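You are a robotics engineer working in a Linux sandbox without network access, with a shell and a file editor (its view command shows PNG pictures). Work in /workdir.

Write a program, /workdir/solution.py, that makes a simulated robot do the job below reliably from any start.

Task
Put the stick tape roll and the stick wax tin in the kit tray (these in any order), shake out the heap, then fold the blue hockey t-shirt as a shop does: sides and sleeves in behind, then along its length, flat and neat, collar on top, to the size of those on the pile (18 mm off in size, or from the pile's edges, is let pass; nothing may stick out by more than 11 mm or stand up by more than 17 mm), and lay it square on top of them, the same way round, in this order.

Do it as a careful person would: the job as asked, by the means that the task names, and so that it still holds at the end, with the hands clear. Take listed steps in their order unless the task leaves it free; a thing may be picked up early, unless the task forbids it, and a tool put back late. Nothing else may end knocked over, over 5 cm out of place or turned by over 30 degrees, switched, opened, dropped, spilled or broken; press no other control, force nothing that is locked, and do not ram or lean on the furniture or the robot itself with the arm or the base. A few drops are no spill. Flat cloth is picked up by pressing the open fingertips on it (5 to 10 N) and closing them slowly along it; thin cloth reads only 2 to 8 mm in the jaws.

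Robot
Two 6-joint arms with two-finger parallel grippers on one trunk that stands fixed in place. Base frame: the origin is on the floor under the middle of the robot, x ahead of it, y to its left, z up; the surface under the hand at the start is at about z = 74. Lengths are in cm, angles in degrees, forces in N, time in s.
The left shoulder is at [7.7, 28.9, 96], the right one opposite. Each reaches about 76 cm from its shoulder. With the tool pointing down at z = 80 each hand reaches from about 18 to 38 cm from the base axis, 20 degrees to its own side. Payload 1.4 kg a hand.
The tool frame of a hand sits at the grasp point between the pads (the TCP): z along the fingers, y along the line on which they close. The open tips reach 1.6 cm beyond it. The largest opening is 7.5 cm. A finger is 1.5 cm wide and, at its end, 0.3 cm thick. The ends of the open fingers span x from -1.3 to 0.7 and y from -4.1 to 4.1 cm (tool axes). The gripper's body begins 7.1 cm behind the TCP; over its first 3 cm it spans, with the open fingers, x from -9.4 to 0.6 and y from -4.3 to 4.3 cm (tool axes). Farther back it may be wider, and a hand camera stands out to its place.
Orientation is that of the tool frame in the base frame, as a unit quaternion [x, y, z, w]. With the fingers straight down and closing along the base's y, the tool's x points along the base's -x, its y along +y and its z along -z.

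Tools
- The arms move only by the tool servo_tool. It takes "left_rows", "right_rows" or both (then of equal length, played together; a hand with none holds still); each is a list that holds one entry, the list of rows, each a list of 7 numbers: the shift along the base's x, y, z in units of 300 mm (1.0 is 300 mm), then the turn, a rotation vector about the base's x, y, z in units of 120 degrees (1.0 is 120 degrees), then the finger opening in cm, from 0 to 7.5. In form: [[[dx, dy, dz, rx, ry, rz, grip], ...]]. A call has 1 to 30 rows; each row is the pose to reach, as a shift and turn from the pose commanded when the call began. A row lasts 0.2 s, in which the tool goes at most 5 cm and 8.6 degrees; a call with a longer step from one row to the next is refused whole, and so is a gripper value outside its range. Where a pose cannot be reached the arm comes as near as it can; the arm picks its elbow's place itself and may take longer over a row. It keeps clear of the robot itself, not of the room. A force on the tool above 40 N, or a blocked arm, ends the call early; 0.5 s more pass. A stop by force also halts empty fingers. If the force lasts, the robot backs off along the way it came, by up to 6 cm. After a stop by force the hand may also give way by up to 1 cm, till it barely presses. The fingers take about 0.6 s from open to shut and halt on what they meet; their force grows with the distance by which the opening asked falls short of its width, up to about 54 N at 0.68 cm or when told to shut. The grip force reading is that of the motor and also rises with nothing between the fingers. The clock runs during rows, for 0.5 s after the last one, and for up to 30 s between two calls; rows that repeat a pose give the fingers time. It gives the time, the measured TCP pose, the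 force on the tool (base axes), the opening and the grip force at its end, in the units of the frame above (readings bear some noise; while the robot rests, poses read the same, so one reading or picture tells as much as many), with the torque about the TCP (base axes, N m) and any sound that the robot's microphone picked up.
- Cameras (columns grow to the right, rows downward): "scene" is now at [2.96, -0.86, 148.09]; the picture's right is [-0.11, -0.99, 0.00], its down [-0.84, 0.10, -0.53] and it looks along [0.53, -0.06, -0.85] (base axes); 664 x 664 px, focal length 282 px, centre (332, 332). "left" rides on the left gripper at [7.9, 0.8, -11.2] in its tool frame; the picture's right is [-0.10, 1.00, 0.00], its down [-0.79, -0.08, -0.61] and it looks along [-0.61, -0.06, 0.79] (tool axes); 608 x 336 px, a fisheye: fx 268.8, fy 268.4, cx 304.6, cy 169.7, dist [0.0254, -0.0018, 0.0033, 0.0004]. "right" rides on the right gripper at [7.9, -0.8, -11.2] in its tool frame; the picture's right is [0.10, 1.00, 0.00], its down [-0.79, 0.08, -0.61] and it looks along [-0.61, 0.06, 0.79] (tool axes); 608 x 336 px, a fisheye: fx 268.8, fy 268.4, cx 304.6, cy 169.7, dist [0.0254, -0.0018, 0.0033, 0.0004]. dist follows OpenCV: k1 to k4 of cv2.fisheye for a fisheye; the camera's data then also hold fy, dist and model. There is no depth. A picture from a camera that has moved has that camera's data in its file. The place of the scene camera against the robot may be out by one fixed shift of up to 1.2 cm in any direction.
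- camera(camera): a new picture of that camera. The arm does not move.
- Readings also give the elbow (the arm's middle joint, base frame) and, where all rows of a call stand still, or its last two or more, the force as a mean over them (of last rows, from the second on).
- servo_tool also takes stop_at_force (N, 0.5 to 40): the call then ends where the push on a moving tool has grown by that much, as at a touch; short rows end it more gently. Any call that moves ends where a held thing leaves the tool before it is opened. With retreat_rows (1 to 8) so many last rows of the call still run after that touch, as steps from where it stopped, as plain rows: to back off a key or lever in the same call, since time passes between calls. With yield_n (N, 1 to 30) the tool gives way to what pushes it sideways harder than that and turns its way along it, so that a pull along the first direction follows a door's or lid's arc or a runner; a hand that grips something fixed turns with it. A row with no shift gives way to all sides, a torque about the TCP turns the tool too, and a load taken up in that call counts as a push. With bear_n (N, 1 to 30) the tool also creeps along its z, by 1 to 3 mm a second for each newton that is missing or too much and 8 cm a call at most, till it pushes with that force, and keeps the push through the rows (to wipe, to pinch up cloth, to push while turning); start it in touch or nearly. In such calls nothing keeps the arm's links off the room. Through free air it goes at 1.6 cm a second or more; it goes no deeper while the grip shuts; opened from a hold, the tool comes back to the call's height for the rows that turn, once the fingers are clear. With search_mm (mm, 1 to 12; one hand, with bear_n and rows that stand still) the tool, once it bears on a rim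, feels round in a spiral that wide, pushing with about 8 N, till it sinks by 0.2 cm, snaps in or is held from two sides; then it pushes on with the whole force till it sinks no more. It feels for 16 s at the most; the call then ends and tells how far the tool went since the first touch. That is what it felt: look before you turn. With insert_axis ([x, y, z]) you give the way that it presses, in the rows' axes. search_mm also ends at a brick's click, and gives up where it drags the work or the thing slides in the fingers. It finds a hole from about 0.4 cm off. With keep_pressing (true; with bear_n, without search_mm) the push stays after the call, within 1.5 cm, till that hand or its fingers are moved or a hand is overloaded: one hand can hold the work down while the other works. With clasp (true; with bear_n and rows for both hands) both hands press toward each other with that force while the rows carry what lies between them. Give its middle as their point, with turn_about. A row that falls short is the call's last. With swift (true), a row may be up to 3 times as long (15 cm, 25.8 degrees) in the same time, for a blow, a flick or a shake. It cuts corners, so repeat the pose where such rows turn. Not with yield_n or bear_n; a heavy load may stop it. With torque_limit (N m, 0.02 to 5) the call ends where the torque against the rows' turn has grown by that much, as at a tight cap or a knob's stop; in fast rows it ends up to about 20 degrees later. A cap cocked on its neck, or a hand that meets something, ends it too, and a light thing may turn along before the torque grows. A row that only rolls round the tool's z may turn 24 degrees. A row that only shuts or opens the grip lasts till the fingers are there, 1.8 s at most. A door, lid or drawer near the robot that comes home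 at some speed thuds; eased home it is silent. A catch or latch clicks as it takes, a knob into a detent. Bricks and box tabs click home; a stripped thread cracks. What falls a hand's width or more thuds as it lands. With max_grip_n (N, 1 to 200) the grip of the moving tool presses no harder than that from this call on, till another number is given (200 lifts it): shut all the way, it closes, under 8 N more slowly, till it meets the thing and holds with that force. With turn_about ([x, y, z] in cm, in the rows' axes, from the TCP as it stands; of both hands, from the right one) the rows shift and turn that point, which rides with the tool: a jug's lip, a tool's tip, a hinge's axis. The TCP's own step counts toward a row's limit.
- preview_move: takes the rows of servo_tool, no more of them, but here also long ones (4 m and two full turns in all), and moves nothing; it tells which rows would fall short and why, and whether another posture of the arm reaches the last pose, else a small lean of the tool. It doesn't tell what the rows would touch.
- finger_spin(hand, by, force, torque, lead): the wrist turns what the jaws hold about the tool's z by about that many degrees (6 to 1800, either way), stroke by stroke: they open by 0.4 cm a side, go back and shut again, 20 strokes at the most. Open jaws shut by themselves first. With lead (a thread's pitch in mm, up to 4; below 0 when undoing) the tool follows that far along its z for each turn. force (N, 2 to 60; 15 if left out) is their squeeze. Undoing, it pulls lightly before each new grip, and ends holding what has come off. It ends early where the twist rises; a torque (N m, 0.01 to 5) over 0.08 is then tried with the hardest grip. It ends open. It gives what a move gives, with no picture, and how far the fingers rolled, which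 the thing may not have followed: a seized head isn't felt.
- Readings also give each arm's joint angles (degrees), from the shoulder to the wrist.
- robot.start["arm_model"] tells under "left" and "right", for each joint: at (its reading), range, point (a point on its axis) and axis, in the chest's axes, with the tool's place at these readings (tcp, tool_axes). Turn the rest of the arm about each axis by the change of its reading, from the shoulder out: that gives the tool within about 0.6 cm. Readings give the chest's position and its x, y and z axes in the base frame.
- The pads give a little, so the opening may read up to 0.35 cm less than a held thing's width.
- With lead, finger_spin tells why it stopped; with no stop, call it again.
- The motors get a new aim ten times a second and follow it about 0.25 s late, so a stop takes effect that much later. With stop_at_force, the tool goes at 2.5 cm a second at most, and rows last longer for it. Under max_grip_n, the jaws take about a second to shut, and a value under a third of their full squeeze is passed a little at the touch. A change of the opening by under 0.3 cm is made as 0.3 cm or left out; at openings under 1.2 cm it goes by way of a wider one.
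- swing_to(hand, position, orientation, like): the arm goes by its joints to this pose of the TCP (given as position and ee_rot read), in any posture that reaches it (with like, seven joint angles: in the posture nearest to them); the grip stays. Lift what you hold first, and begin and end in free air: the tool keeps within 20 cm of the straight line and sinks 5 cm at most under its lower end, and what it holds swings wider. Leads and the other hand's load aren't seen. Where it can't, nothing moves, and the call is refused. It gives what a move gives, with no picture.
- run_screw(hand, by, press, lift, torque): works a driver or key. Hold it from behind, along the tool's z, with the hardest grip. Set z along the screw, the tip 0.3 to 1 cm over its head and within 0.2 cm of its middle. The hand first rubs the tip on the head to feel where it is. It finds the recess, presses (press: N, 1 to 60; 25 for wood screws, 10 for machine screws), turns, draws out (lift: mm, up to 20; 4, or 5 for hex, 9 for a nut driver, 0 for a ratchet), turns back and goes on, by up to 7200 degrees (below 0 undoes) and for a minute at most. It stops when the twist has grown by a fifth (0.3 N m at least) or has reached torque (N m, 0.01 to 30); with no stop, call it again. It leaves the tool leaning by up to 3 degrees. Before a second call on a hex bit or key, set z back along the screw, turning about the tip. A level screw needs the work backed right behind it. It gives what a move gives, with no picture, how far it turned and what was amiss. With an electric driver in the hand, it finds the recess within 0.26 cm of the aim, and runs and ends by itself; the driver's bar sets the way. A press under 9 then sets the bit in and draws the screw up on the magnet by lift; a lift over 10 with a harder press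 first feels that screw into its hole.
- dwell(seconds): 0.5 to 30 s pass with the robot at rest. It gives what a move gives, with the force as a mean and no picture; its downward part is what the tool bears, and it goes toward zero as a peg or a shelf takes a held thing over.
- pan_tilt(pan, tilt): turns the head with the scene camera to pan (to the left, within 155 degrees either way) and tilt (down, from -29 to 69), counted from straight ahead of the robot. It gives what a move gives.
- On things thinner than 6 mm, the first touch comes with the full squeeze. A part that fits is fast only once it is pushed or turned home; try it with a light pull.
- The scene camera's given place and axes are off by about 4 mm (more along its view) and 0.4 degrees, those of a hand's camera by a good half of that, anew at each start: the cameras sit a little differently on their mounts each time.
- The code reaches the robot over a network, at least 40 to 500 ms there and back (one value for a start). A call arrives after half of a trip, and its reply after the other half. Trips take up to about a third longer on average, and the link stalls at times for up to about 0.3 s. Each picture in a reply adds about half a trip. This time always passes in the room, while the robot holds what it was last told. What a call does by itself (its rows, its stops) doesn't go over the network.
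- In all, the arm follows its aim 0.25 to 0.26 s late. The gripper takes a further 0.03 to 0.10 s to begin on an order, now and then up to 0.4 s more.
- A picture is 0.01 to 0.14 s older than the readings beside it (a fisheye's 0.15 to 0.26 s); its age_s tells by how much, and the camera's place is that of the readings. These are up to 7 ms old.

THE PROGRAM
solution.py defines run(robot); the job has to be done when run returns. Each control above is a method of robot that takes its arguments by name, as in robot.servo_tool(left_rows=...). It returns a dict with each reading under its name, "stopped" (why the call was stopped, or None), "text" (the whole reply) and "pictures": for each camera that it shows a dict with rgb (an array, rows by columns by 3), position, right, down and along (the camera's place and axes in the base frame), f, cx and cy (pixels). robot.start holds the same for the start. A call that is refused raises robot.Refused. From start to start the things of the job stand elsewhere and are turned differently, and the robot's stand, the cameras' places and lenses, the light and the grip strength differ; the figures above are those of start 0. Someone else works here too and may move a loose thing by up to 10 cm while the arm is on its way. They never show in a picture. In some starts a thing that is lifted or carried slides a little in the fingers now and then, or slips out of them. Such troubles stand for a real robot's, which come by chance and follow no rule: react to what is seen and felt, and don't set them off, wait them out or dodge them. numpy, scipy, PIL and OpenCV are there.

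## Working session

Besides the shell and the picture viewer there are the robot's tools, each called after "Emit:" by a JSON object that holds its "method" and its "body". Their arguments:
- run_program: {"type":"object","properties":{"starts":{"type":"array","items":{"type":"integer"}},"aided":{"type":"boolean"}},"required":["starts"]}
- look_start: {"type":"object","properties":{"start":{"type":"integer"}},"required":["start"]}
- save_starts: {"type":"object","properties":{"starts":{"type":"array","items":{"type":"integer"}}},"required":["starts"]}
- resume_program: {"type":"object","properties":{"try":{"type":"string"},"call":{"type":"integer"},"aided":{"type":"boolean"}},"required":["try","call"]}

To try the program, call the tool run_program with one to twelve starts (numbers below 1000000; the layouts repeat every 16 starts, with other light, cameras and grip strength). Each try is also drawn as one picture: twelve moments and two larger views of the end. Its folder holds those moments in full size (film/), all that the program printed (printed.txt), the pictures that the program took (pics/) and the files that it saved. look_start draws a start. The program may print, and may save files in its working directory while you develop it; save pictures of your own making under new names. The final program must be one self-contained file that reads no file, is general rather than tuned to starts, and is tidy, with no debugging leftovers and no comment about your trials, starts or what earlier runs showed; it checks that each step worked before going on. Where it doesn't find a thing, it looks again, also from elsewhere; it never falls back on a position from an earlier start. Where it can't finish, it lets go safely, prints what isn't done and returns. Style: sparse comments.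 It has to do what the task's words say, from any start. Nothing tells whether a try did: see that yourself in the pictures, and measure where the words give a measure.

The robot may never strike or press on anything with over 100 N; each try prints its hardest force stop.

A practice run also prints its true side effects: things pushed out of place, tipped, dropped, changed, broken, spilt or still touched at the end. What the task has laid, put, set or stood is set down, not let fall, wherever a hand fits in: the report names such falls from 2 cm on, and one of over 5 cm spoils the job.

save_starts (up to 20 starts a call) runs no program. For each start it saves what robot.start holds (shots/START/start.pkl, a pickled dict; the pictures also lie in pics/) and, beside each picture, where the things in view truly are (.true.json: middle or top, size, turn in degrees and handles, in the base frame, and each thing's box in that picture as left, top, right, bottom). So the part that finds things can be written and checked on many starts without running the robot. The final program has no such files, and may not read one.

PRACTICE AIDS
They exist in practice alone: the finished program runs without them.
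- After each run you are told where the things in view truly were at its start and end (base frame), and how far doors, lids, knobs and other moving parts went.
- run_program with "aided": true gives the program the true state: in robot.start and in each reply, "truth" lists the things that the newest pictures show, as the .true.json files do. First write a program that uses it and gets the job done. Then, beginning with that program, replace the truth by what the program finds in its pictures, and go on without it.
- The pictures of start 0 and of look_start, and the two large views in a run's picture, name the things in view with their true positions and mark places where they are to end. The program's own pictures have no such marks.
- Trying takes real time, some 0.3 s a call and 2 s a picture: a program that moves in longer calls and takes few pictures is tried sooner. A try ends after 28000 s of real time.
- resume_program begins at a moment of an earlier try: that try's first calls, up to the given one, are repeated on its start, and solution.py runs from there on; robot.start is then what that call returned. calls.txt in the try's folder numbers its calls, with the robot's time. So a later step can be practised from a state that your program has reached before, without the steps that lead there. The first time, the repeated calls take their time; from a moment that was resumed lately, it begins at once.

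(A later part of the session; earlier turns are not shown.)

```bash
cd /workdir; cat dev/lib.py
```

```text
"""Stows the tape roll and the wax tin, opens out and folds the t-shirt, and lays it on the pile."""
import math
import numpy as np
import cv2
from scipy.optimize import least_squares
from scipy.spatial.transform import Rotation as Rot

SIDE = {'left': 1, 'right': -1}
OTHER = {'left': 'right', 'right': 'left'}
TABLE = 74.0
TIP = 1.6
UP = np.array([0.0, 0.0, 1.0])


class Trouble(Exception):
    """A step did not go as planned; the caller looks again."""


# ---------------------------------------------------------------- geometry

def norm(v):
    return np.linalg.norm(v, axis=-1)


def unit(v):
    v = np.asarray(v, float)
    return v / max(norm(v), 1e-9)


def rot(axis, deg):
    return Rot.from_rotvec(unit(axis) * math.radians(deg)).as_matrix()


def heading(v):
    return math.degrees(math.atan2(v[1], v[0]))


def dirv(deg):
    return np.stack([np.cos(np.radians(deg)), np.sin(np.radians(deg))], -1)


def wrap(a, period=360.0):
    return (a + period / 2) % period - period / 2


def beyond(value, limit):
    return np.maximum(value - limit, 0)


def xyz(p, z):
    p = np.asarray(p, float)
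    return np.concatenate([p[..., :2], np.broadcast_to(np.asarray(z, float), p.shape[:-1])[..., None]], -1)


def through(points, step=4.0, n=None):
    """Evenly spaced points along a polyline, without its first."""
    points = np.array(points, float)
    s = np.r_[0, np.cumsum(norm(np.diff(points, axis=0)))]
    n = n or max(1, math.ceil(s[-1] / step))
    return np.stack([np.interp(np.arange(1, n + 1) / n * s[-1], s, c) for c in points.T], 1)


def climb(score, start, spread, levels=5):
    q, step = np.array(start, float), np.array(spread, float)
    best = score(q)
    for _ in range(levels):
        for _ in range(12):
            before = best
            for move in np.concatenate([np.diag(step), -np.diag(step)]):
                value = score(q + move)
                if value > best:
                    q, best = q + move, value
            if best == before:
                break
        step /= 2
    return q, best


class Frame:
    """Axes on the table: a runs along the heading yaw, b to the left of it."""

    def __init__(self, origin, yaw):
        self.o, self.yaw, self.u, self.v = np.array(origin, float)[:2], yaw, dirv(yaw), dirv(yaw + 90)

    def __call__(self, a, b, height=None):
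        p = self.o + np.multiply.outer(a, self.u) + np.multiply.outer(b, self.v)
        return p if height is None else xyz(p, TABLE + height)

    def local(self, p):
        d = np.asarray(p)[..., :2] - self.o
        return np.stack([d @ self.u, d @ self.v], -1)


# ---------------------------------------------------------------- the arms' build

LIMITS = np.array([[-110, 110], [-88, 118], [2, 162], [-88, 88], [2, 178], [-118, 118]], float)
CAMERA = np.array([7.9, 0.0, -11.2])
GIRTH = np.array([6.0, 5.8, 4.6, 4.3, 4.5, 7.3, 4.0, 2.5, 2.0, 2.0, 9.2])


def base_of(hand):
    return np.array([6.0, 30.0 * SIDE[hand]])


def radial(hand, p):
    return heading(np.asarray(p)[:2] - base_of(hand))


def stretch_to(hand, p):
    return norm(np.asarray(p)[..., :2] - base_of(hand))


def tool(yaw, pitch=0.0):
    """Fingers down, facing yaw and closing across it; pitch leans the tips forward."""
    return rot(UP, yaw) @ rot([0, 1, 0], -pitch) @ np.diag([-1.0, 1.0, -1.0])


def yaw_of(R):
    """The heading that the tool would face if it were stood upright."""
    upright = rot(np.cross(R[:, 2], -UP), math.degrees(math.acos(np.clip(-R[2, 2], -1, 1)))) @ R
    return heading(-upright[:2, 0])


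def ik(hand, p, R):
    """Joint angles, and by how much the arm could stretch farther."""
    wrist = np.asarray(p, float) - 4.4 * R[:, 0] - 16.7 * R[:, 2]
    turn = radial(hand, wrist)
    u, n = xyz(dirv(turn), 0), xyz(dirv(turn + 90), 0)
    side = float(np.clip(R[:, 2] @ n, -1, 1))
    d = unit(R[:, 2] - side * n)
    pitch = (math.degrees(math.atan2(d @ u, d[2])) + 60) % 360 - 60
    fore = wrist - 7.35 * d - xyz(base_of(hand), 96)
    r, h = fore @ u - 2.0, fore[2]
    bend = math.acos(np.clip((r * r + h * h - 26.4 ** 2 - 25.22 ** 2) / (2 * 26.4 * 25.22), -1, 1))
    shoulder = math.degrees(math.atan2(r, h) - math.atan2(25.22 * math.sin(bend), 26.4 + 25.22 * math.cos(bend)))
    elbow = math.degrees(bend) + 13.76
    x0 = np.cross(n, d)
    roll = math.degrees(math.atan2(np.cross(x0, R[:, 0]) @ R[:, 2], x0 @ R[:, 0]))
    q = np.array([turn, shoulder, elbow, pitch - shoulder - elbow, 90 + math.degrees(math.asin(side)), roll])
    return q, 51.62 - math.hypot(r, h)


def chain(hand, q):
    """Shoulder, elbow, the two wrist joints, the TCP and the tool's axes."""
    u, n = xyz(dirv(q[0]), 0), xyz(dirv(q[0] + 90), 0)
    upper, fore, d = (math.sin(a) * u + math.cos(a) * UP for a in np.radians([q[1], q[1] + q[2] - 13.76, q[1:4].sum()]))
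    joints = np.cumsum([xyz(base_of(hand), 96) + 2 * u, 26.4 * upper, 25.22 * fore, 7.35 * d], 0)
    z = math.sin(math.radians(q[4])) * d - math.cos(math.radians(q[4])) * n
    x = rot(z, q[5]) @ np.cross(n, d)
    return joints, joints[3] + 16.7 * z + 4.4 * x, np.stack([x, np.cross(z, x), z], 1)


def skeleton(hand, p, R):
    """Centres of the balls, of radius GIRTH, that stand for the arm."""
    q = ik(hand, p, R)[0]
    shoulder, elbow, wrist, roll = chain(hand, q)[0]
    bracket = wrist - 24.5 * rot(xyz(dirv(q[0] + 90), 0), q[1] + q[2]) @ UP
    gripper = p + np.array([[-4.4, 0, -10], [-2.2, 0, -4.5], [0, 0, 0], CAMERA]) @ R.T
    return np.array([shoulder, elbow, (bracket + wrist) / 2, (bracket + 3 * wrist) / 4, wrist, roll, *gripper, bracket])


def gap_between(left, right):
    a, b = skeleton('left', *left[:2]), skeleton('right', *right[:2])
    return float((norm(a[:, None] - b) - GIRTH[:, None] - GIRTH).min())


def margin(hand, p, R):
    """Room left to the joints' ends and to the trunk, in degrees (a centimetre counts as four)."""
    q, slack = ik(hand, p, R)
    wrist, camera = np.abs(p + np.array([[-4.4, 0, -16.7], CAMERA]) @ R.T)
    trunk = min(norm(np.maximum(point - box, 0)) - radius for point, box, radius in
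                ((wrist, (16.5, 41, 99), 7.5), (camera, (9, 36, 100), 2.5), (camera, (16.5, 14, 86), 3.5)))
    return min(4 * slack, 4 * trunk, float(np.minimum(q - LIMITS[:, 0], LIMITS[:, 1] - q).min()))


def tip_pose(hand, tip, R, need=4.0):
    """The tool with its fingertips at tip, leaned for reach or off the trunk by as little as it takes."""
    axis, best = xyz(dirv(radial(hand, tip) - 90), 0), (-1e9, None)
    for off_trunk in range(0, 41, 5) if tip[0] < 34 else (0,):
        for lean in range(0, 96, 2) if stretch_to(hand, tip) > 33 else sorted(range(-40, 70, 2), key=abs):
            R2 = rot([0, 1, 0], off_trunk) @ rot(axis, lean) @ R
            pose = (tip - TIP * R2[:, 2], R2)
            room = margin(hand, *pose)
            if room >= need:
                return pose
            best = max(best, (room, pose), key=lambda b: b[0])
    return best[1]


def facing_within(hand, p, yaw):
    return tool(radial(hand, p) + np.clip(wrap(yaw - radial(hand, p)), -105, 105))


def leaned(hand, p, R, need=3.0):
    return tip_pose(hand, p + TIP * R[:, 2], R, need)[1]


def turn_between(Ra, Rb):
    return Rot.from_matrix(Rb @ Ra.T).as_rotvec()


def blend(a, b, t):
    return (a[0] + (b[0] - a[0]) * t, Rot.from_rotvec(turn_between(a[1], b[1]) * t).as_matrix() @ a[1],
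            a[2] + (b[2] - a[2]) * t)


def steps_needed(a, b, step=4.8, turn=8.3):
    return max(1, math.ceil(norm(b[0] - a[0]) / step), math.ceil(np.degrees(norm(turn_between(a[1], b[1]))) / turn))


def giving_way(hand, p, R, angle):
    """The pose leaned about the fingertips, with the wrist toward the hand's own side."""
    return tip_pose(hand, p + TIP * R[:, 2], rot([1, 0, 0], -SIDE[hand] * angle) @ R, 1.0) if angle > 0 else (p, R)


def kept_apart(rows):
    """Leans both tools wherever the arms would meet."""
    def leaning(i, angle):
        return {h: (*giving_way(h, *rows[h][i][:2], angle), rows[h][i][2]) for h in SIDE}

    n = len(rows['left'])
    need = np.array([next((a for a in range(0, 36, 4) if gap_between(**leaning(i, a)) > 2.2), 36) for i in range(n)])
    need = (need - 5 * np.abs(np.arange(n)[:, None] - np.arange(n))).max(1)
    fixed = [leaning(i, need[i]) for i in range(n)]
    return {h: [f[h] for f in fixed] for h in SIDE}


# ---------------------------------------------------------------- moving

class Arms:
    """Keeps the commanded poses. A row is (TCP, tool axes, opening) in the base frame."""

    def __init__(self, robot):
        self.robot, self.last = robot, robot.start
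        self.cmd = {h: self.pose(h) for h in SIDE}
        self.grip = {h: min(7.5, round(self.width(h), 1)) for h in SIDE}
        self.unsure = {h: True for h in SIDE}
        self.offset = {h: np.zeros(2) for h in SIDE}
        self.floor = {h: 0.3 for h in SIDE}
        self.white = {}
        self.edge, self.end = BOX[0], BOX[3]
        self.tray = self.tray_home = self.pile = None

    def pose(self, hand):
        return np.array(self.last[hand + '_position'], float), Rot.from_quat(self.last[hand + '_ee_rot']).as_matrix()

    def pos(self, hand):
        return self.pose(hand)[0]

    def width(self, hand):
        return self.last[hand + '_width']

    def now(self, hand):
        return (*self.cmd[hand], self.grip[hand])

    def tip(self, hand):
        return self.cmd[hand][0] + TIP * self.cmd[hand][1][:, 2]

    def felt_tip(self, hand):
        p, R = self.pose(hand)
        return p + TIP * R[:, 2]

    def play(self, rows, **options):
        """Plays rows (hand -> list) and tells whether they ran to their end."""
        n = max(len(r) for r in rows.values())
        rows = {h: [self.now(h)] + r + r[-1:] * (n - len(r)) for h, r in rows.items()}
        k = 3 if options.get('swift') else 1
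        fine = {h: [] for h in rows}
        for i in range(n):
            m = max(steps_needed(r[i], r[i + 1], 4.8 * k, 8.3 * k) for r in rows.values())
            for h, r in rows.items():
                fine[h] += [blend(r[i], r[i + 1], (j + 1) / m) for j in range(m)]
        total = len(fine[h])
        for i in range(0, total, 30):
            args = {h + '_rows': [[[*((p - self.cmd[h][0]) / 30).tolist(),
                                    *(np.degrees(turn_between(self.cmd[h][1], R)) / 120).tolist(),
                                    float(np.clip(g, 0, 7.5))] for p, R, g in r[i:i + 30]]] for h, r in fine.items()}
            self.last = self.robot.servo_tool(**args, **options)
            cut = bool(self.last['stopped']) or any('out of reach' in key for key in self.last)
            if cut: log('   !', self.last['stopped'], [(k, self.last[k]) for k in self.last if 'out of reach' in k])  # DEV
            for h, r in fine.items():
                p, R, self.grip[h] = r[i:i + 30][-1]
                self.cmd[h] = (np.array(p, float), R)
                if cut:
                    self.cmd[h], self.unsure[h] = self.pose(h), True
                elif 'bear_n' in options:
                    self.cmd[h], self.unsure[h] = (self.pos(h), R), True
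                elif self.unsure[h] and i + 30 >= total and p[2] > TABLE + 6:
                    self.cmd[h], self.unsure[h] = self.pose(h), False
            if cut:
                return False
        return True

    def line(self, hand, p=None, R=None, grip=None, n=1, step=4.5, start=None):
        a = start or self.now(hand)
        b = (a[0] if p is None else np.asarray(p, float), a[1] if R is None else R, a[2] if grip is None else grip)
        n = max(n, steps_needed(a, b, step))
        return [(*blend(a, b, (i + 1) / n)[:2], b[2]) for i in range(n)]

    def move(self, hand, p=None, R=None, grip=None, n=1, **options):
        return self.play({hand: self.line(hand, p, R, grip, n)}, **options)

    def swing(self, hand, start, p, R, grip):
        """Rows that go round the arm's base, by way of its joint angles."""
        qa, qb = ik(hand, *start[:2])[0], ik(hand, p, R)[0]
        ea, eb = start[0] - chain(hand, qa)[1], p - chain(hand, qb)[1]
        way = []
        for t in np.arange(1, 60) / 60:
            _, at, axes = chain(hand, qa + (qb - qa) * t)
            at = at + ea * (1 - t) + eb * t
            way.append((xyz(at, max(at[2], min(start[0][2], p[2]))), axes, grip))
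        way.append((p, R, grip))
        rows = [start]
        for a, b in zip(way, way[1:]):
            if steps_needed(rows[-1], b) > 1:
                rows.append(a)
        return [(at, leaned(hand, at, axes, 1.0), grip) for at, axes, _ in rows[1:]] + way[-1:]

    def route(self, hand, p, R, grip=None, clear=TABLE + 11):
        """Up, across at a safe height, and down to the pose."""
        rows = [self.now(hand)]
        p0, R0, grip0 = rows[0]
        if p0[2] < clear - 1:
            rows += self.line(hand, xyz(p0, clear), leaned(hand, xyz(p0, clear), R0))
        over = xyz(p, max(p[2], clear))
        rows += self.swing(hand, rows[-1], over, leaned(hand, over, R) if p[2] < clear else R, grip0 if grip is None else grip)
        if p[2] < clear:
            rows += self.line(hand, p, R, start=rows[-1], step=3.5)
        return rows[1:]

    def together(self, ways):
        """Plays the hands' rows, holding one back for as long as it takes to keep the arms apart."""
        def delayed(rows):
            late = {h: [self.now(h)] * max(rows * SIDE[h], 0) + ways[h] for h in SIDE}
            n = max(map(len, late.values()))
            return {h: way + way[-1:] * (n - len(way)) for h, way in late.items()}

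        def worth(rows):
            return min(3.0, *map(gap_between, *delayed(rows).values())) - 0.01 * abs(rows)

        return self.play(delayed(max(range(-20, 21, 4), key=worth)) if len(ways) == 2 else ways)

    def travel(self, goals, clear=TABLE + 11):
        if not self.together({h: self.route(h, *goal, clear=clear) for h, goal in goals.items()}):
            raise Trouble('an arm did not get there')

    def aside(self, hand, angle=50):
        return xyz(base_of(hand) + 29 * dirv(angle * SIDE[hand]), 94), tool(angle * SIDE[hand])

    def park(self, *hands, angle=50):
        away = [h for h in hands or SIDE if norm(self.cmd[h][0] - self.aside(h, angle)[0]) > 3]
        if away:
            self.together({h: self.route(h, *self.aside(h, angle)) for h in away})

    def trace(self, hand, tips, R=None):
        """Rows that take the fingertips through tips while the tool turns evenly to R."""
        R0 = self.cmd[hand][1]
        R = tool(yaw_of(R0)) if R is None else R
        here, there = radial(hand, self.cmd[hand][0]), radial(hand, tips[-1])
        yaws = [here + wrap(yaw_of(R0) - here), there + wrap(yaw_of(R) - there)]
        leans = [turn_between(tool(yaw), axes) for yaw, axes in zip(yaws, (R0, R))]
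        rows = []
        for t, tip in zip(np.arange(1, len(tips) + 1) / len(tips), tips):
            lean = Rot.from_rotvec(leans[0] * (1 - t) + leans[1] * t).as_matrix()
            rows.append((*tip_pose(hand, np.asarray(tip, float), lean @ tool(yaws[0] * (1 - t) + yaws[1] * t)), self.grip[hand]))
        return rows

    def glide(self, paths, step=3.5, **options):
        """paths: hand -> (way points of the fingertips, tool axes at the end or None for upright)."""
        ways = {h: [self.tip(h), *points] for h, (points, _) in paths.items()}
        n = max(len(through(way, step)) for way in ways.values())
        rows = {h: self.trace(h, through(ways[h], n=n), R) for h, (_, R) in paths.items()}
        return self.play(kept_apart(rows) if len(rows) == 2 else rows, **options)

    def picture(self, camera):
        reply = self.robot.camera(camera=camera)
        self.truth = reply.get('truth')  # DEV
        return reply['pictures'][camera]

    def scene(self):
        view = View(self.picture('scene'), arms={h: self.pose(h) for h in SIDE}, white=self.white.get('scene'))
        self.white['scene'] = view.white
        return view

    def close_up(self, hand):
        view = View(self.picture(hand), fingers=(*self.pose(hand), self.width(hand)), white=self.white.get(hand))
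        self.white[hand] = view.white
        return view
```

```bash
cd /workdir; cat dev/vis.py
```

```text
# ---------------------------------------------------------------- seeing

RES = 0.25
BOX = (8.0, 100.0, -110.0, 60.0)
GRID = np.stack(np.broadcast_arrays(np.arange(BOX[1], BOX[0], -RES)[:, None], np.arange(BOX[3], BOX[2], -RES)[None, :]), -1)
RING = dirv(np.arange(0, 360, 15))
FINGER = ((1.7, (-1.4, 0.6), (-0.25, 0.5)), (-4.5, (-5.5, 0.7), (-0.3, 2.2)), (-7.1, (-7.0, 0.7), (-0.3, 2.2)))


def to_cell(p):
    p = np.asarray(p, float)
    return np.stack([(BOX[3] - p[..., 1]) / RES, (BOX[1] - p[..., 0]) / RES], -1)


def to_base(c):
    c = np.asarray(c, float)
    return np.stack([BOX[1] - c[..., 1] * RES, BOX[3] - c[..., 0] * RES], -1)


def sample(img, uv, border=0):
    uv = np.asarray(uv, np.float32)
    flat = uv.reshape(-1, uv.shape[-2], 2)
    out = cv2.remap(img.astype(np.float32), flat[..., 0].copy(), flat[..., 1].copy(), cv2.INTER_LINEAR, borderValue=border)
    return out.reshape(uv.shape[:-1] + img.shape[2:])


def disc(r):
    return cv2.getStructuringElement(cv2.MORPH_ELLIPSE, (2 * r + 1, 2 * r + 1))


def grown(mask, r):
    return (cv2.dilate if r > 0 else cv2.erode)(mask.astype(np.uint8), disc(abs(r))) > 0


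def closed(mask, r):
    return grown(grown(mask, r), -r)


def opened(mask, r):
    return grown(grown(mask, -r), r)


def blobs(mask):
    n, labels, stats, _ = cv2.connectedComponentsWithStats(mask.astype(np.uint8))
    return [labels == i for i in sorted(range(1, n), key=lambda i: -stats[i, 4])[:12]]


def contours(mask):
    return cv2.findContours(mask.astype(np.uint8), cv2.RETR_EXTERNAL, cv2.CHAIN_APPROX_NONE)[0]


def filled(mask):
    return cv2.drawContours(np.zeros(mask.shape, np.uint8), contours(mask), -1, 1, -1) > 0


def area(mask):
    return float(mask.sum()) * RES ** 2


def outside_by(mask):
    """Distance of each cell from the mask's outline in cm, below 0 within it."""
    far = [cv2.distanceTransform(m.astype(np.uint8), cv2.DIST_L2, 5) for m in (~mask, mask)]
    return (far[0] - far[1] + mask - 0.5) * RES


class View:
    """A picture, its colours taken relative to the table's and sorted into the things of the job."""

    def __init__(self, pic, arms=None, fingers=None, white=None):
        self.pic = pic
        img = cv2.GaussianBlur(pic['rgb'].astype(np.float32), (0, 0), 0.7)
        hidden = self.behind_fingers(*fingers) if fingers else self.behind_arms(arms or {})
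        top = sample(img * ~hidden[..., None], self.pixel(xyz(GRID[60:280:4, ::4], TABLE))).reshape(-1, 3)
        pale = top[(top.min(1) > 0.62 * top.max(1)) & (top.max(1) > 70)]
        if len(pale) > 60:
            white = np.median(pale[pale.sum(1) >= np.percentile(pale.sum(1), 40)], axis=0)
        self.white = np.full(3, 180.0) if white is None else white
        self.colour = img / self.white.astype(np.float32)
        r, g, b = np.moveaxis(self.colour, -1, 0)
        hi, lo = self.colour.max(-1), self.colour.min(-1)
        self.masks = {
            'blue': (b > 1.5 * r + 0.02) & (b > 1.27 * g),
            'teal': (g > 1.08 * r + 0.06) & (b < 1.2 * g) & (b > 0.7 * g) & ~hidden,
            'yellow': (b < 0.55 * g) & (g > 0.62 * r) & (r > 0.45),
            'red': (r > 1.7 * g + 0.03) & (r > 1.7 * b),
            'dark': (hi < 0.45) & (b < 1.35 * r + 0.02) & (r < 1.7 * g + 0.03) & ~hidden,
            'pale': (lo > 0.55) & (lo > 0.78 * hi) & ~hidden,
            'seen': ~hidden}

    def pixel(self, P):
        pic = self.pic
        x, y, z = ((np.asarray(P, float) - pic['position']) @ pic[axis] for axis in ('right', 'down', 'along'))
        scale = 1 / np.maximum(z, 1.0)
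        if pic.get('model') == 'fisheye':
            r = np.maximum(np.hypot(x, y), 1e-9)
            t = np.arctan2(r, z)
            scale = t * (1 + sum(k * t ** (2 * i + 2) for i, k in enumerate(pic['dist']))) / r
        return np.stack([pic['cx'] + pic['f'] * x * scale, pic['cy'] + pic.get('fy', pic['f']) * y * scale], -1) - 0.5

    def covered(self, corners):
        out = np.zeros(self.pic['rgb'].shape[:2], np.uint8)
        return cv2.fillConvexPoly(out, cv2.convexHull(np.round(self.pixel(corners)).astype(np.int32)), 1) > 0

    def behind_arms(self, arms):
        out = np.zeros(self.pic['rgb'].shape[:2], bool)
        for hand, pose in arms.items():
            balls = []
            for centre, r in zip(skeleton(hand, *pose), np.minimum(GIRTH, 5.0) + 1.0):
                across = unit(np.cross(centre - self.pic['position'], self.pic['down']))
                balls.append(centre + r * RING @ [across, unit(np.cross(centre - self.pic['position'], across))])
            for i, j in ((0, 1), (1, 4), (10, 4), (4, 5), (5, 6), (6, 8), (6, 9)):
                out |= self.covered(np.concatenate([balls[i], balls[j]]))
        return out

    def behind_fingers(self, p, R, opening):
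        body = [(x, y, z) for x, z in ((-9.4, -6.8), (0.8, -6.8), (0.8, -12.0)) for y in np.linspace(-5, 5, 7)]
        out = self.covered(p + np.array(body) @ R.T)
        for s in (-1, 1):
            finger = [(x, s * (opening / 2 + t), z) for z, xs, ts in FINGER for x in xs for t in ts]
            out |= self.covered(p + np.array(finger) @ R.T)
        v, u = np.indices(out.shape)
        return out | (np.hypot(u - self.pic['cx'], v - self.pic['cy']) > 1.08 * self.pic['f'])

    def plan(self, name, z=TABLE):
        """A mask seen from above, for things at the height z."""
        return sample(self.masks[name], self.pixel(xyz(GRID, z))) > 0.5

    def cloth(self, height=0.6):
        parts = blobs(opened(self.plan('blue', TABLE + height), 1))
        if not parts or area(parts[0]) < 30:
            raise Trouble('the blue t-shirt is not in view')
        return filled(parts[0])

    def fit_solid(self, inside, shape, start, spread, outside=None):
        """Moves a convex solid, shape(parameters) -> corners, till its silhouette covers the inside pixels best."""
        gain = inside.astype(np.float32) - (self.masks['pale'] & ~inside if outside is None else outside)

        def silhouette(q):
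            return cv2.convexHull(self.pixel(shape(q)).astype(np.float32))[:, 0]

        def score(q):
            hull = silhouette(q)
            lo = np.clip(np.floor(hull.min(0)).astype(int) - 1, 0, gain.shape[::-1])
            hi = np.clip(np.ceil(hull.max(0)).astype(int) + 2, 0, gain.shape[::-1])
            if min(hi - lo) < 2:
                return -1e9
            m = np.zeros((hi - lo)[::-1] * 3, np.uint8)
            cv2.fillConvexPoly(m, np.round(((hull - lo) * 3 + 1) * 16).astype(np.int32), 255, shift=4)
            m = cv2.resize(m, None, fx=1 / 3, fy=1 / 3, interpolation=cv2.INTER_AREA)
            return float((m * gain[lo[1]:hi[1], lo[0]:hi[0]]).sum()) / 255

        q, best = climb(score, start, spread)
        return q, best / max(cv2.contourArea(silhouette(q)), 1.0)


ROUND = {'tape roll': ('dark', 5.7), 'wax tin': ('teal', 5.0)}
ROUND_TOP = TABLE + 2.5
TRAY = (18.0, 13.0)
PILE = (23.4, 20.4)
PILE_TOP = 4.1


def box_corners(F, size, heights):
    return np.array([F(a * size[0] / 2, b * size[1] / 2, h) for a in (-1, 1) for b in (-1, 1) for h in heights])


def distance_to_box(F, size, p):
    d = np.abs(F.local(p)) - np.array(size) / 2
    return norm(np.maximum(d, 0)) + np.minimum(d.max(-1), 0)


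def find_round(view, name, where):
    colour, size = ROUND[name]
    heights = (ROUND_TOP - 0.8 if colour == 'teal' else TABLE, ROUND_TOP)
    mask = view.plan(colour, ROUND_TOP - 0.6) & where

    def solid(q, extra=0.0):
        return np.concatenate([xyz(q + RING * (size / 2 + extra), z) for z in heights])

    found = []
    for m in blobs(opened(filled(closed(mask, 4)), 2)):
        if 0.3 < area(m) / (math.pi * size ** 2 / 4) < 4:
            inside = filled(closed(view.masks[colour] & view.covered(solid(GRID[m].mean(0), 3.0)), 3))
            q, cover = view.fit_solid(inside, solid, GRID[m].mean(0), (0.5, 0.5))
            around = inside[view.covered(solid(q, 2.0)) & ~view.covered(solid(q, 0.8))]
            found.append((cover - around.sum() / max(len(around), 1), tuple(q)))
    return np.array(max(found)[1]) if found and max(found)[0] > 0.45 else None


def find_tray(view, where, near=None):
    mask = view.plan('yellow', TABLE + 2) & where
    if near is not None:
        mask &= norm(GRID - near.o) < 24
    parts = [m for m in blobs(mask) if area(m) > 4]
    if sum(map(area, parts)) < 50:
        return None
    c = np.concatenate([GRID[m] for m in parts if norm(GRID[m].mean(0) - GRID[parts[0]].mean(0)) < 16]).mean(0)
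    starts = [(*c, a) for a in range(0, 180, 30)] if near is None else [(*near.o, near.yaw), (*c, near.yaw)]
    fits = [view.fit_solid(view.masks['yellow'], lambda q: box_corners(Frame(q, q[2]), TRAY, (0, 3.5)), s, (1.5, 1.5, 8))
            for s in starts]
    q = max(fits, key=lambda f: f[1])[0]
    return Frame(q, q[2])


def find_pile(view):
    """The middle of the top t-shirt, heading toward its collar: the print is widest at that end."""
    parts = blobs(opened(view.plan('red', TABLE + PILE_TOP), 2))
    if not parts or area(filled(parts[0])) < 300:
        return None
    top = filled(parts[0])
    corners = cv2.boxPoints(cv2.minAreaRect(GRID[top].astype(np.float32)))
    axes = [Frame(GRID[top].mean(0), heading(corners[1] - corners[0]) + k) for k in (0, 90, 180, 270)]
    motif = GRID[grown(top, -6) & ~view.plan('red', TABLE + PILE_TOP)]
    if len(motif) < 50:
        return None

    def widening(F):
        a, b = F.local(motif).T
        return np.corrcoef(a, np.abs(b - b.mean()))[0, 1] + a.mean() / 5

    F = max(axes, key=widening)
    inside = filled(view.masks['red'] & view.covered(box_corners(F, (30, 30), (0, PILE_TOP))))
    q, _ = view.fit_solid(inside, lambda q: box_corners(Frame(q, q[2]), PILE, (PILE_TOP - 1.5, PILE_TOP - 0.4)),
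                          (*F.o, F.yaw), (0.6, 0.6, 3))
    return Frame(q, wrap(q[2]))


def find_table(view):
    """x just within the table's front edge, and y of its left end."""
    top, x, y = view.plan('pale') | view.plan('blue'), GRID[:, 0, 0], GRID[0, :, 1]
    edge = x[np.argmax((top[:, np.abs(y + 7) < 20].mean(1) < 0.3) & (x < 40))] + 1.0
    return float(edge), float(y[np.argmax(top[(x > edge + 2) & (x < 80)].mean(0) > 0.4)])


HALF_SHIRT = np.array([(0, 18.25), (29.3, 18.2), (28, 21.8), (38.6, 27.4), (45.2, 14.8), (49.7, 5.7)])
SHIRT = np.concatenate([HALF_SHIRT, [(48.4, 0)], HALF_SHIRT[::-1] * [1, -1]])
MIDDLE = 24.8


def drawn(polygon):
    cells = np.round(to_cell(polygon) * 16).astype(np.int32)
    return cv2.fillPoly(np.zeros(GRID.shape[:2], np.uint8), [cells], 1, shift=4) > 0


def outline_fit(mask, rim, starts, seen=True, stay=0.0):
    """Lays the points rim, given in a frame, on the mask's outline. Returns that frame and their mean distance."""
    field, middle = np.where(seen, outside_by(mask), 0.4), rim.mean(0)
    starts = [np.array([*F(*middle), F.yaw]) for F in starts]

    def misfit(q):
        return np.abs(sample(field, to_cell(Frame(q, q[2])(*(rim - middle).T)), 9)).mean()

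    first = min(starts, key=misfit)
    q, _ = climb(lambda q: -misfit(q) - stay * norm((q - first) * [1, 1, 0.2]) ** 2, first, (1, 1, 4))
    return Frame(Frame(q, q[2])(*-middle), q[2]), float(misfit(q))


def fit_shirt(mask, folded=0, near=None, seen=True):
    """The frame at the middle of the hem, heading toward the collar, and the misfit.

    folded names the side that is turned in: 1 for the left, -1 for the right."""
    rim, centre = through([*SHIRT, SHIRT[0]], 1.0), GRID[mask].mean(0)
    yaws = range(-180, 180, 10) if near is None else near + np.arange(-20, 21, 5)
    return outline_fit(mask, rim[folded * rim[:, 1] < 7], [Frame(Frame(centre, a)(-MIDDLE, 4 * folded), a) for a in yaws], seen)


def fit_part(mask, F, near):
    """The t-shirt's frame as the stretch of its outline round the point near has it."""
    rim = through([*SHIRT, SHIRT[0]], 0.7)
    return outline_fit(mask, rim[norm(rim - near) < 10], [F], stay=0.01)[0]


def corners_of(mask):
    """Where the outline juts out, the sharpest first."""
    rim = max(contours(mask), key=len)[:, 0]
    share = cv2.GaussianBlur(mask.astype(np.float32), (0, 0), 1.8 / RES)[rim[:, 1], rim[:, 0]]
    rim, found = to_base(rim), []
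    for i in np.argsort(share):
        if share[i] < 0.44 and share[i] <= share[norm(rim - rim[i]) < 2].min() and all(norm(rim[i] - p) > 3 for p in found):
            found.append(rim[i])
    return found


def inward_at(mask, p):
    return unit(GRID[mask & (norm(GRID - p) < 5)].mean(0) - p)


def find_hems(mask, seen):
    """Straight ends of the outline that are as wide as the hem and have square corners: (misfit, frame, width)."""
    corners, found = corners_of(mask), []
    for p, q in ((p, q) for p in corners for q in corners if 32 < norm(p - q) < 39.5):
        H, half = Frame((p + q) / 2, heading(p - q) - 90), norm(p - q) / 2 + 0.3
        if sample(mask, to_cell(H(np.full(9, 6), np.linspace(-12, 12, 9)))).min() > 0.5:
            H, misfit = outline_fit(mask, through([(14, half), (0, half), (0, -half), (14, -half)], 1.0), [H], seen)
            found.append((misfit, H, 2 * half))
    return sorted(found, key=lambda f: f[0])


def print_area(view, mask, height=0.6):
    return area(grown(mask, -3) & ~view.plan('blue', TABLE + height) & view.plan('seen', TABLE + height))


def print_shows(view, corners):
    """Whether the print faces the camera on the part of the hanging t-shirt that lies between the corners."""
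    shirt = filled(closed(view.masks['blue'], 4))
    marks = grown(shirt, -3) & view.covered(corners) & ~view.masks['blue'] & view.masks['seen']
    log('  print pixels', int(marks.sum()))  # DEV
    return marks.sum() > 60


def oblong(points, yaw):
    """The frame at the middle of the near end, the length, and the two sides' offsets at nine stations."""
    for _ in range(3):
        F = Frame(points.mean(0), yaw)
        a, b = F.local(points).T
        lo, hi = np.percentile(a, [1, 99])
        stations = lo + (hi - lo) * np.linspace(0.1, 0.9, 9)
        sides = np.array([np.percentile(b[np.argsort(np.abs(a - t))[:300]], [0, 100]) for t in stations])
        slope, mid = np.polyfit(stations, sides.mean(1), 1)
        yaw += math.degrees(math.atan(slope))
    lanes = mid + np.linspace(-0.4, 0.4, 9) * np.median(np.diff(sides))
    lo, hi = np.median([np.percentile(a[np.argsort(np.abs(b - t))[:400]], [0, 100]) for t in lanes], 0)
    return Frame(F(lo, mid), yaw), hi - lo, sides - mid


def cloth_ends(view, starts, way, height, far):
    """How far the cloth goes from each start along the direction way; nan where its outline is not in view."""
    out = np.arange(-4, far, 0.1)
    uv = view.pixel(xyz(starts[:, None] + out[:, None] * way, TABLE + height))
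    blue, seen = (sample(view.masks[name], uv) > 0.5 for name in ('blue', 'seen'))
    ends = len(out) - np.argmax(blue[:, ::-1], 1)
    return np.array([out[i] if 5 < i < len(out) - 6 and row[i - 3:i + 6].all() else np.nan for i, row in zip(ends, seen)])


def middling(values, least=2):
    values = values[~np.isnan(values)]
    return float(np.median(values)) if len(values) >= least else None


def fit_packet(view, guess, size, ground):
    """The middle of the folded t-shirt, which lies over the heights ground(points)."""
    rim = through(np.array([(1, 1), (1, -1), (-1, -1), (-1, 1), (1, 1)]) * np.array(size) / 2, 3.0)

    def solid(q):
        points = Frame(q, q[2])(*rim.T)
        return np.concatenate([xyz(points, TABLE + ground(points) + h) for h in (0.7, 1.6)])

    inside = filled(view.masks['blue'])
    q, cover = max((view.fit_solid(inside, solid, (*guess.o, guess.yaw + d), (1.5, 1.5, 5), ~inside & view.masks['seen'])
                    for d in (-12, 0, 12)), key=lambda f: f[1])
    return Frame(q, q[2]), cover


def shift_of_outline(view, mask, at, guess, height):
    """How far the hand's camera sees the cloth's outline near at from where the mask has it, and the misfit."""
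    blue = view.plan('blue', TABLE + height)
    rim = GRID[blue & ~grown(blue, -1) & grown(view.plan('seen', TABLE + height), -2) & grown(opened(~blue, 3), 2)]
    rim = rim[norm(rim - at - guess) < 13]
    if len(rim) < 20:
        return guess, 9.0
    field, weight = outside_by(mask), np.exp(-norm(rim - at - guess) ** 2 / 60)

    def misfit(q):
        moved = Frame(at, q[2])(*((rim - at - q[:2]) * (1 + q[3])).T)
        return float(np.minimum(np.abs(sample(field, to_cell(moved), 9) + RES / 2), 1.5) @ weight / weight.sum())

    def score(q):
        return -misfit(q) - 0.01 * norm(q[:2] - guess) ** 2 - 0.003 * q[2] ** 2 - 10 * q[3] ** 2

    q, _ = max((climb(score, (*(guess + d), 0, 0), (0.5, 0.5, 2, 0.03), 4) for d in (0, *RING[::4] * 1.6)), key=lambda f: f[1])
    return q[:2], misfit(q)
```

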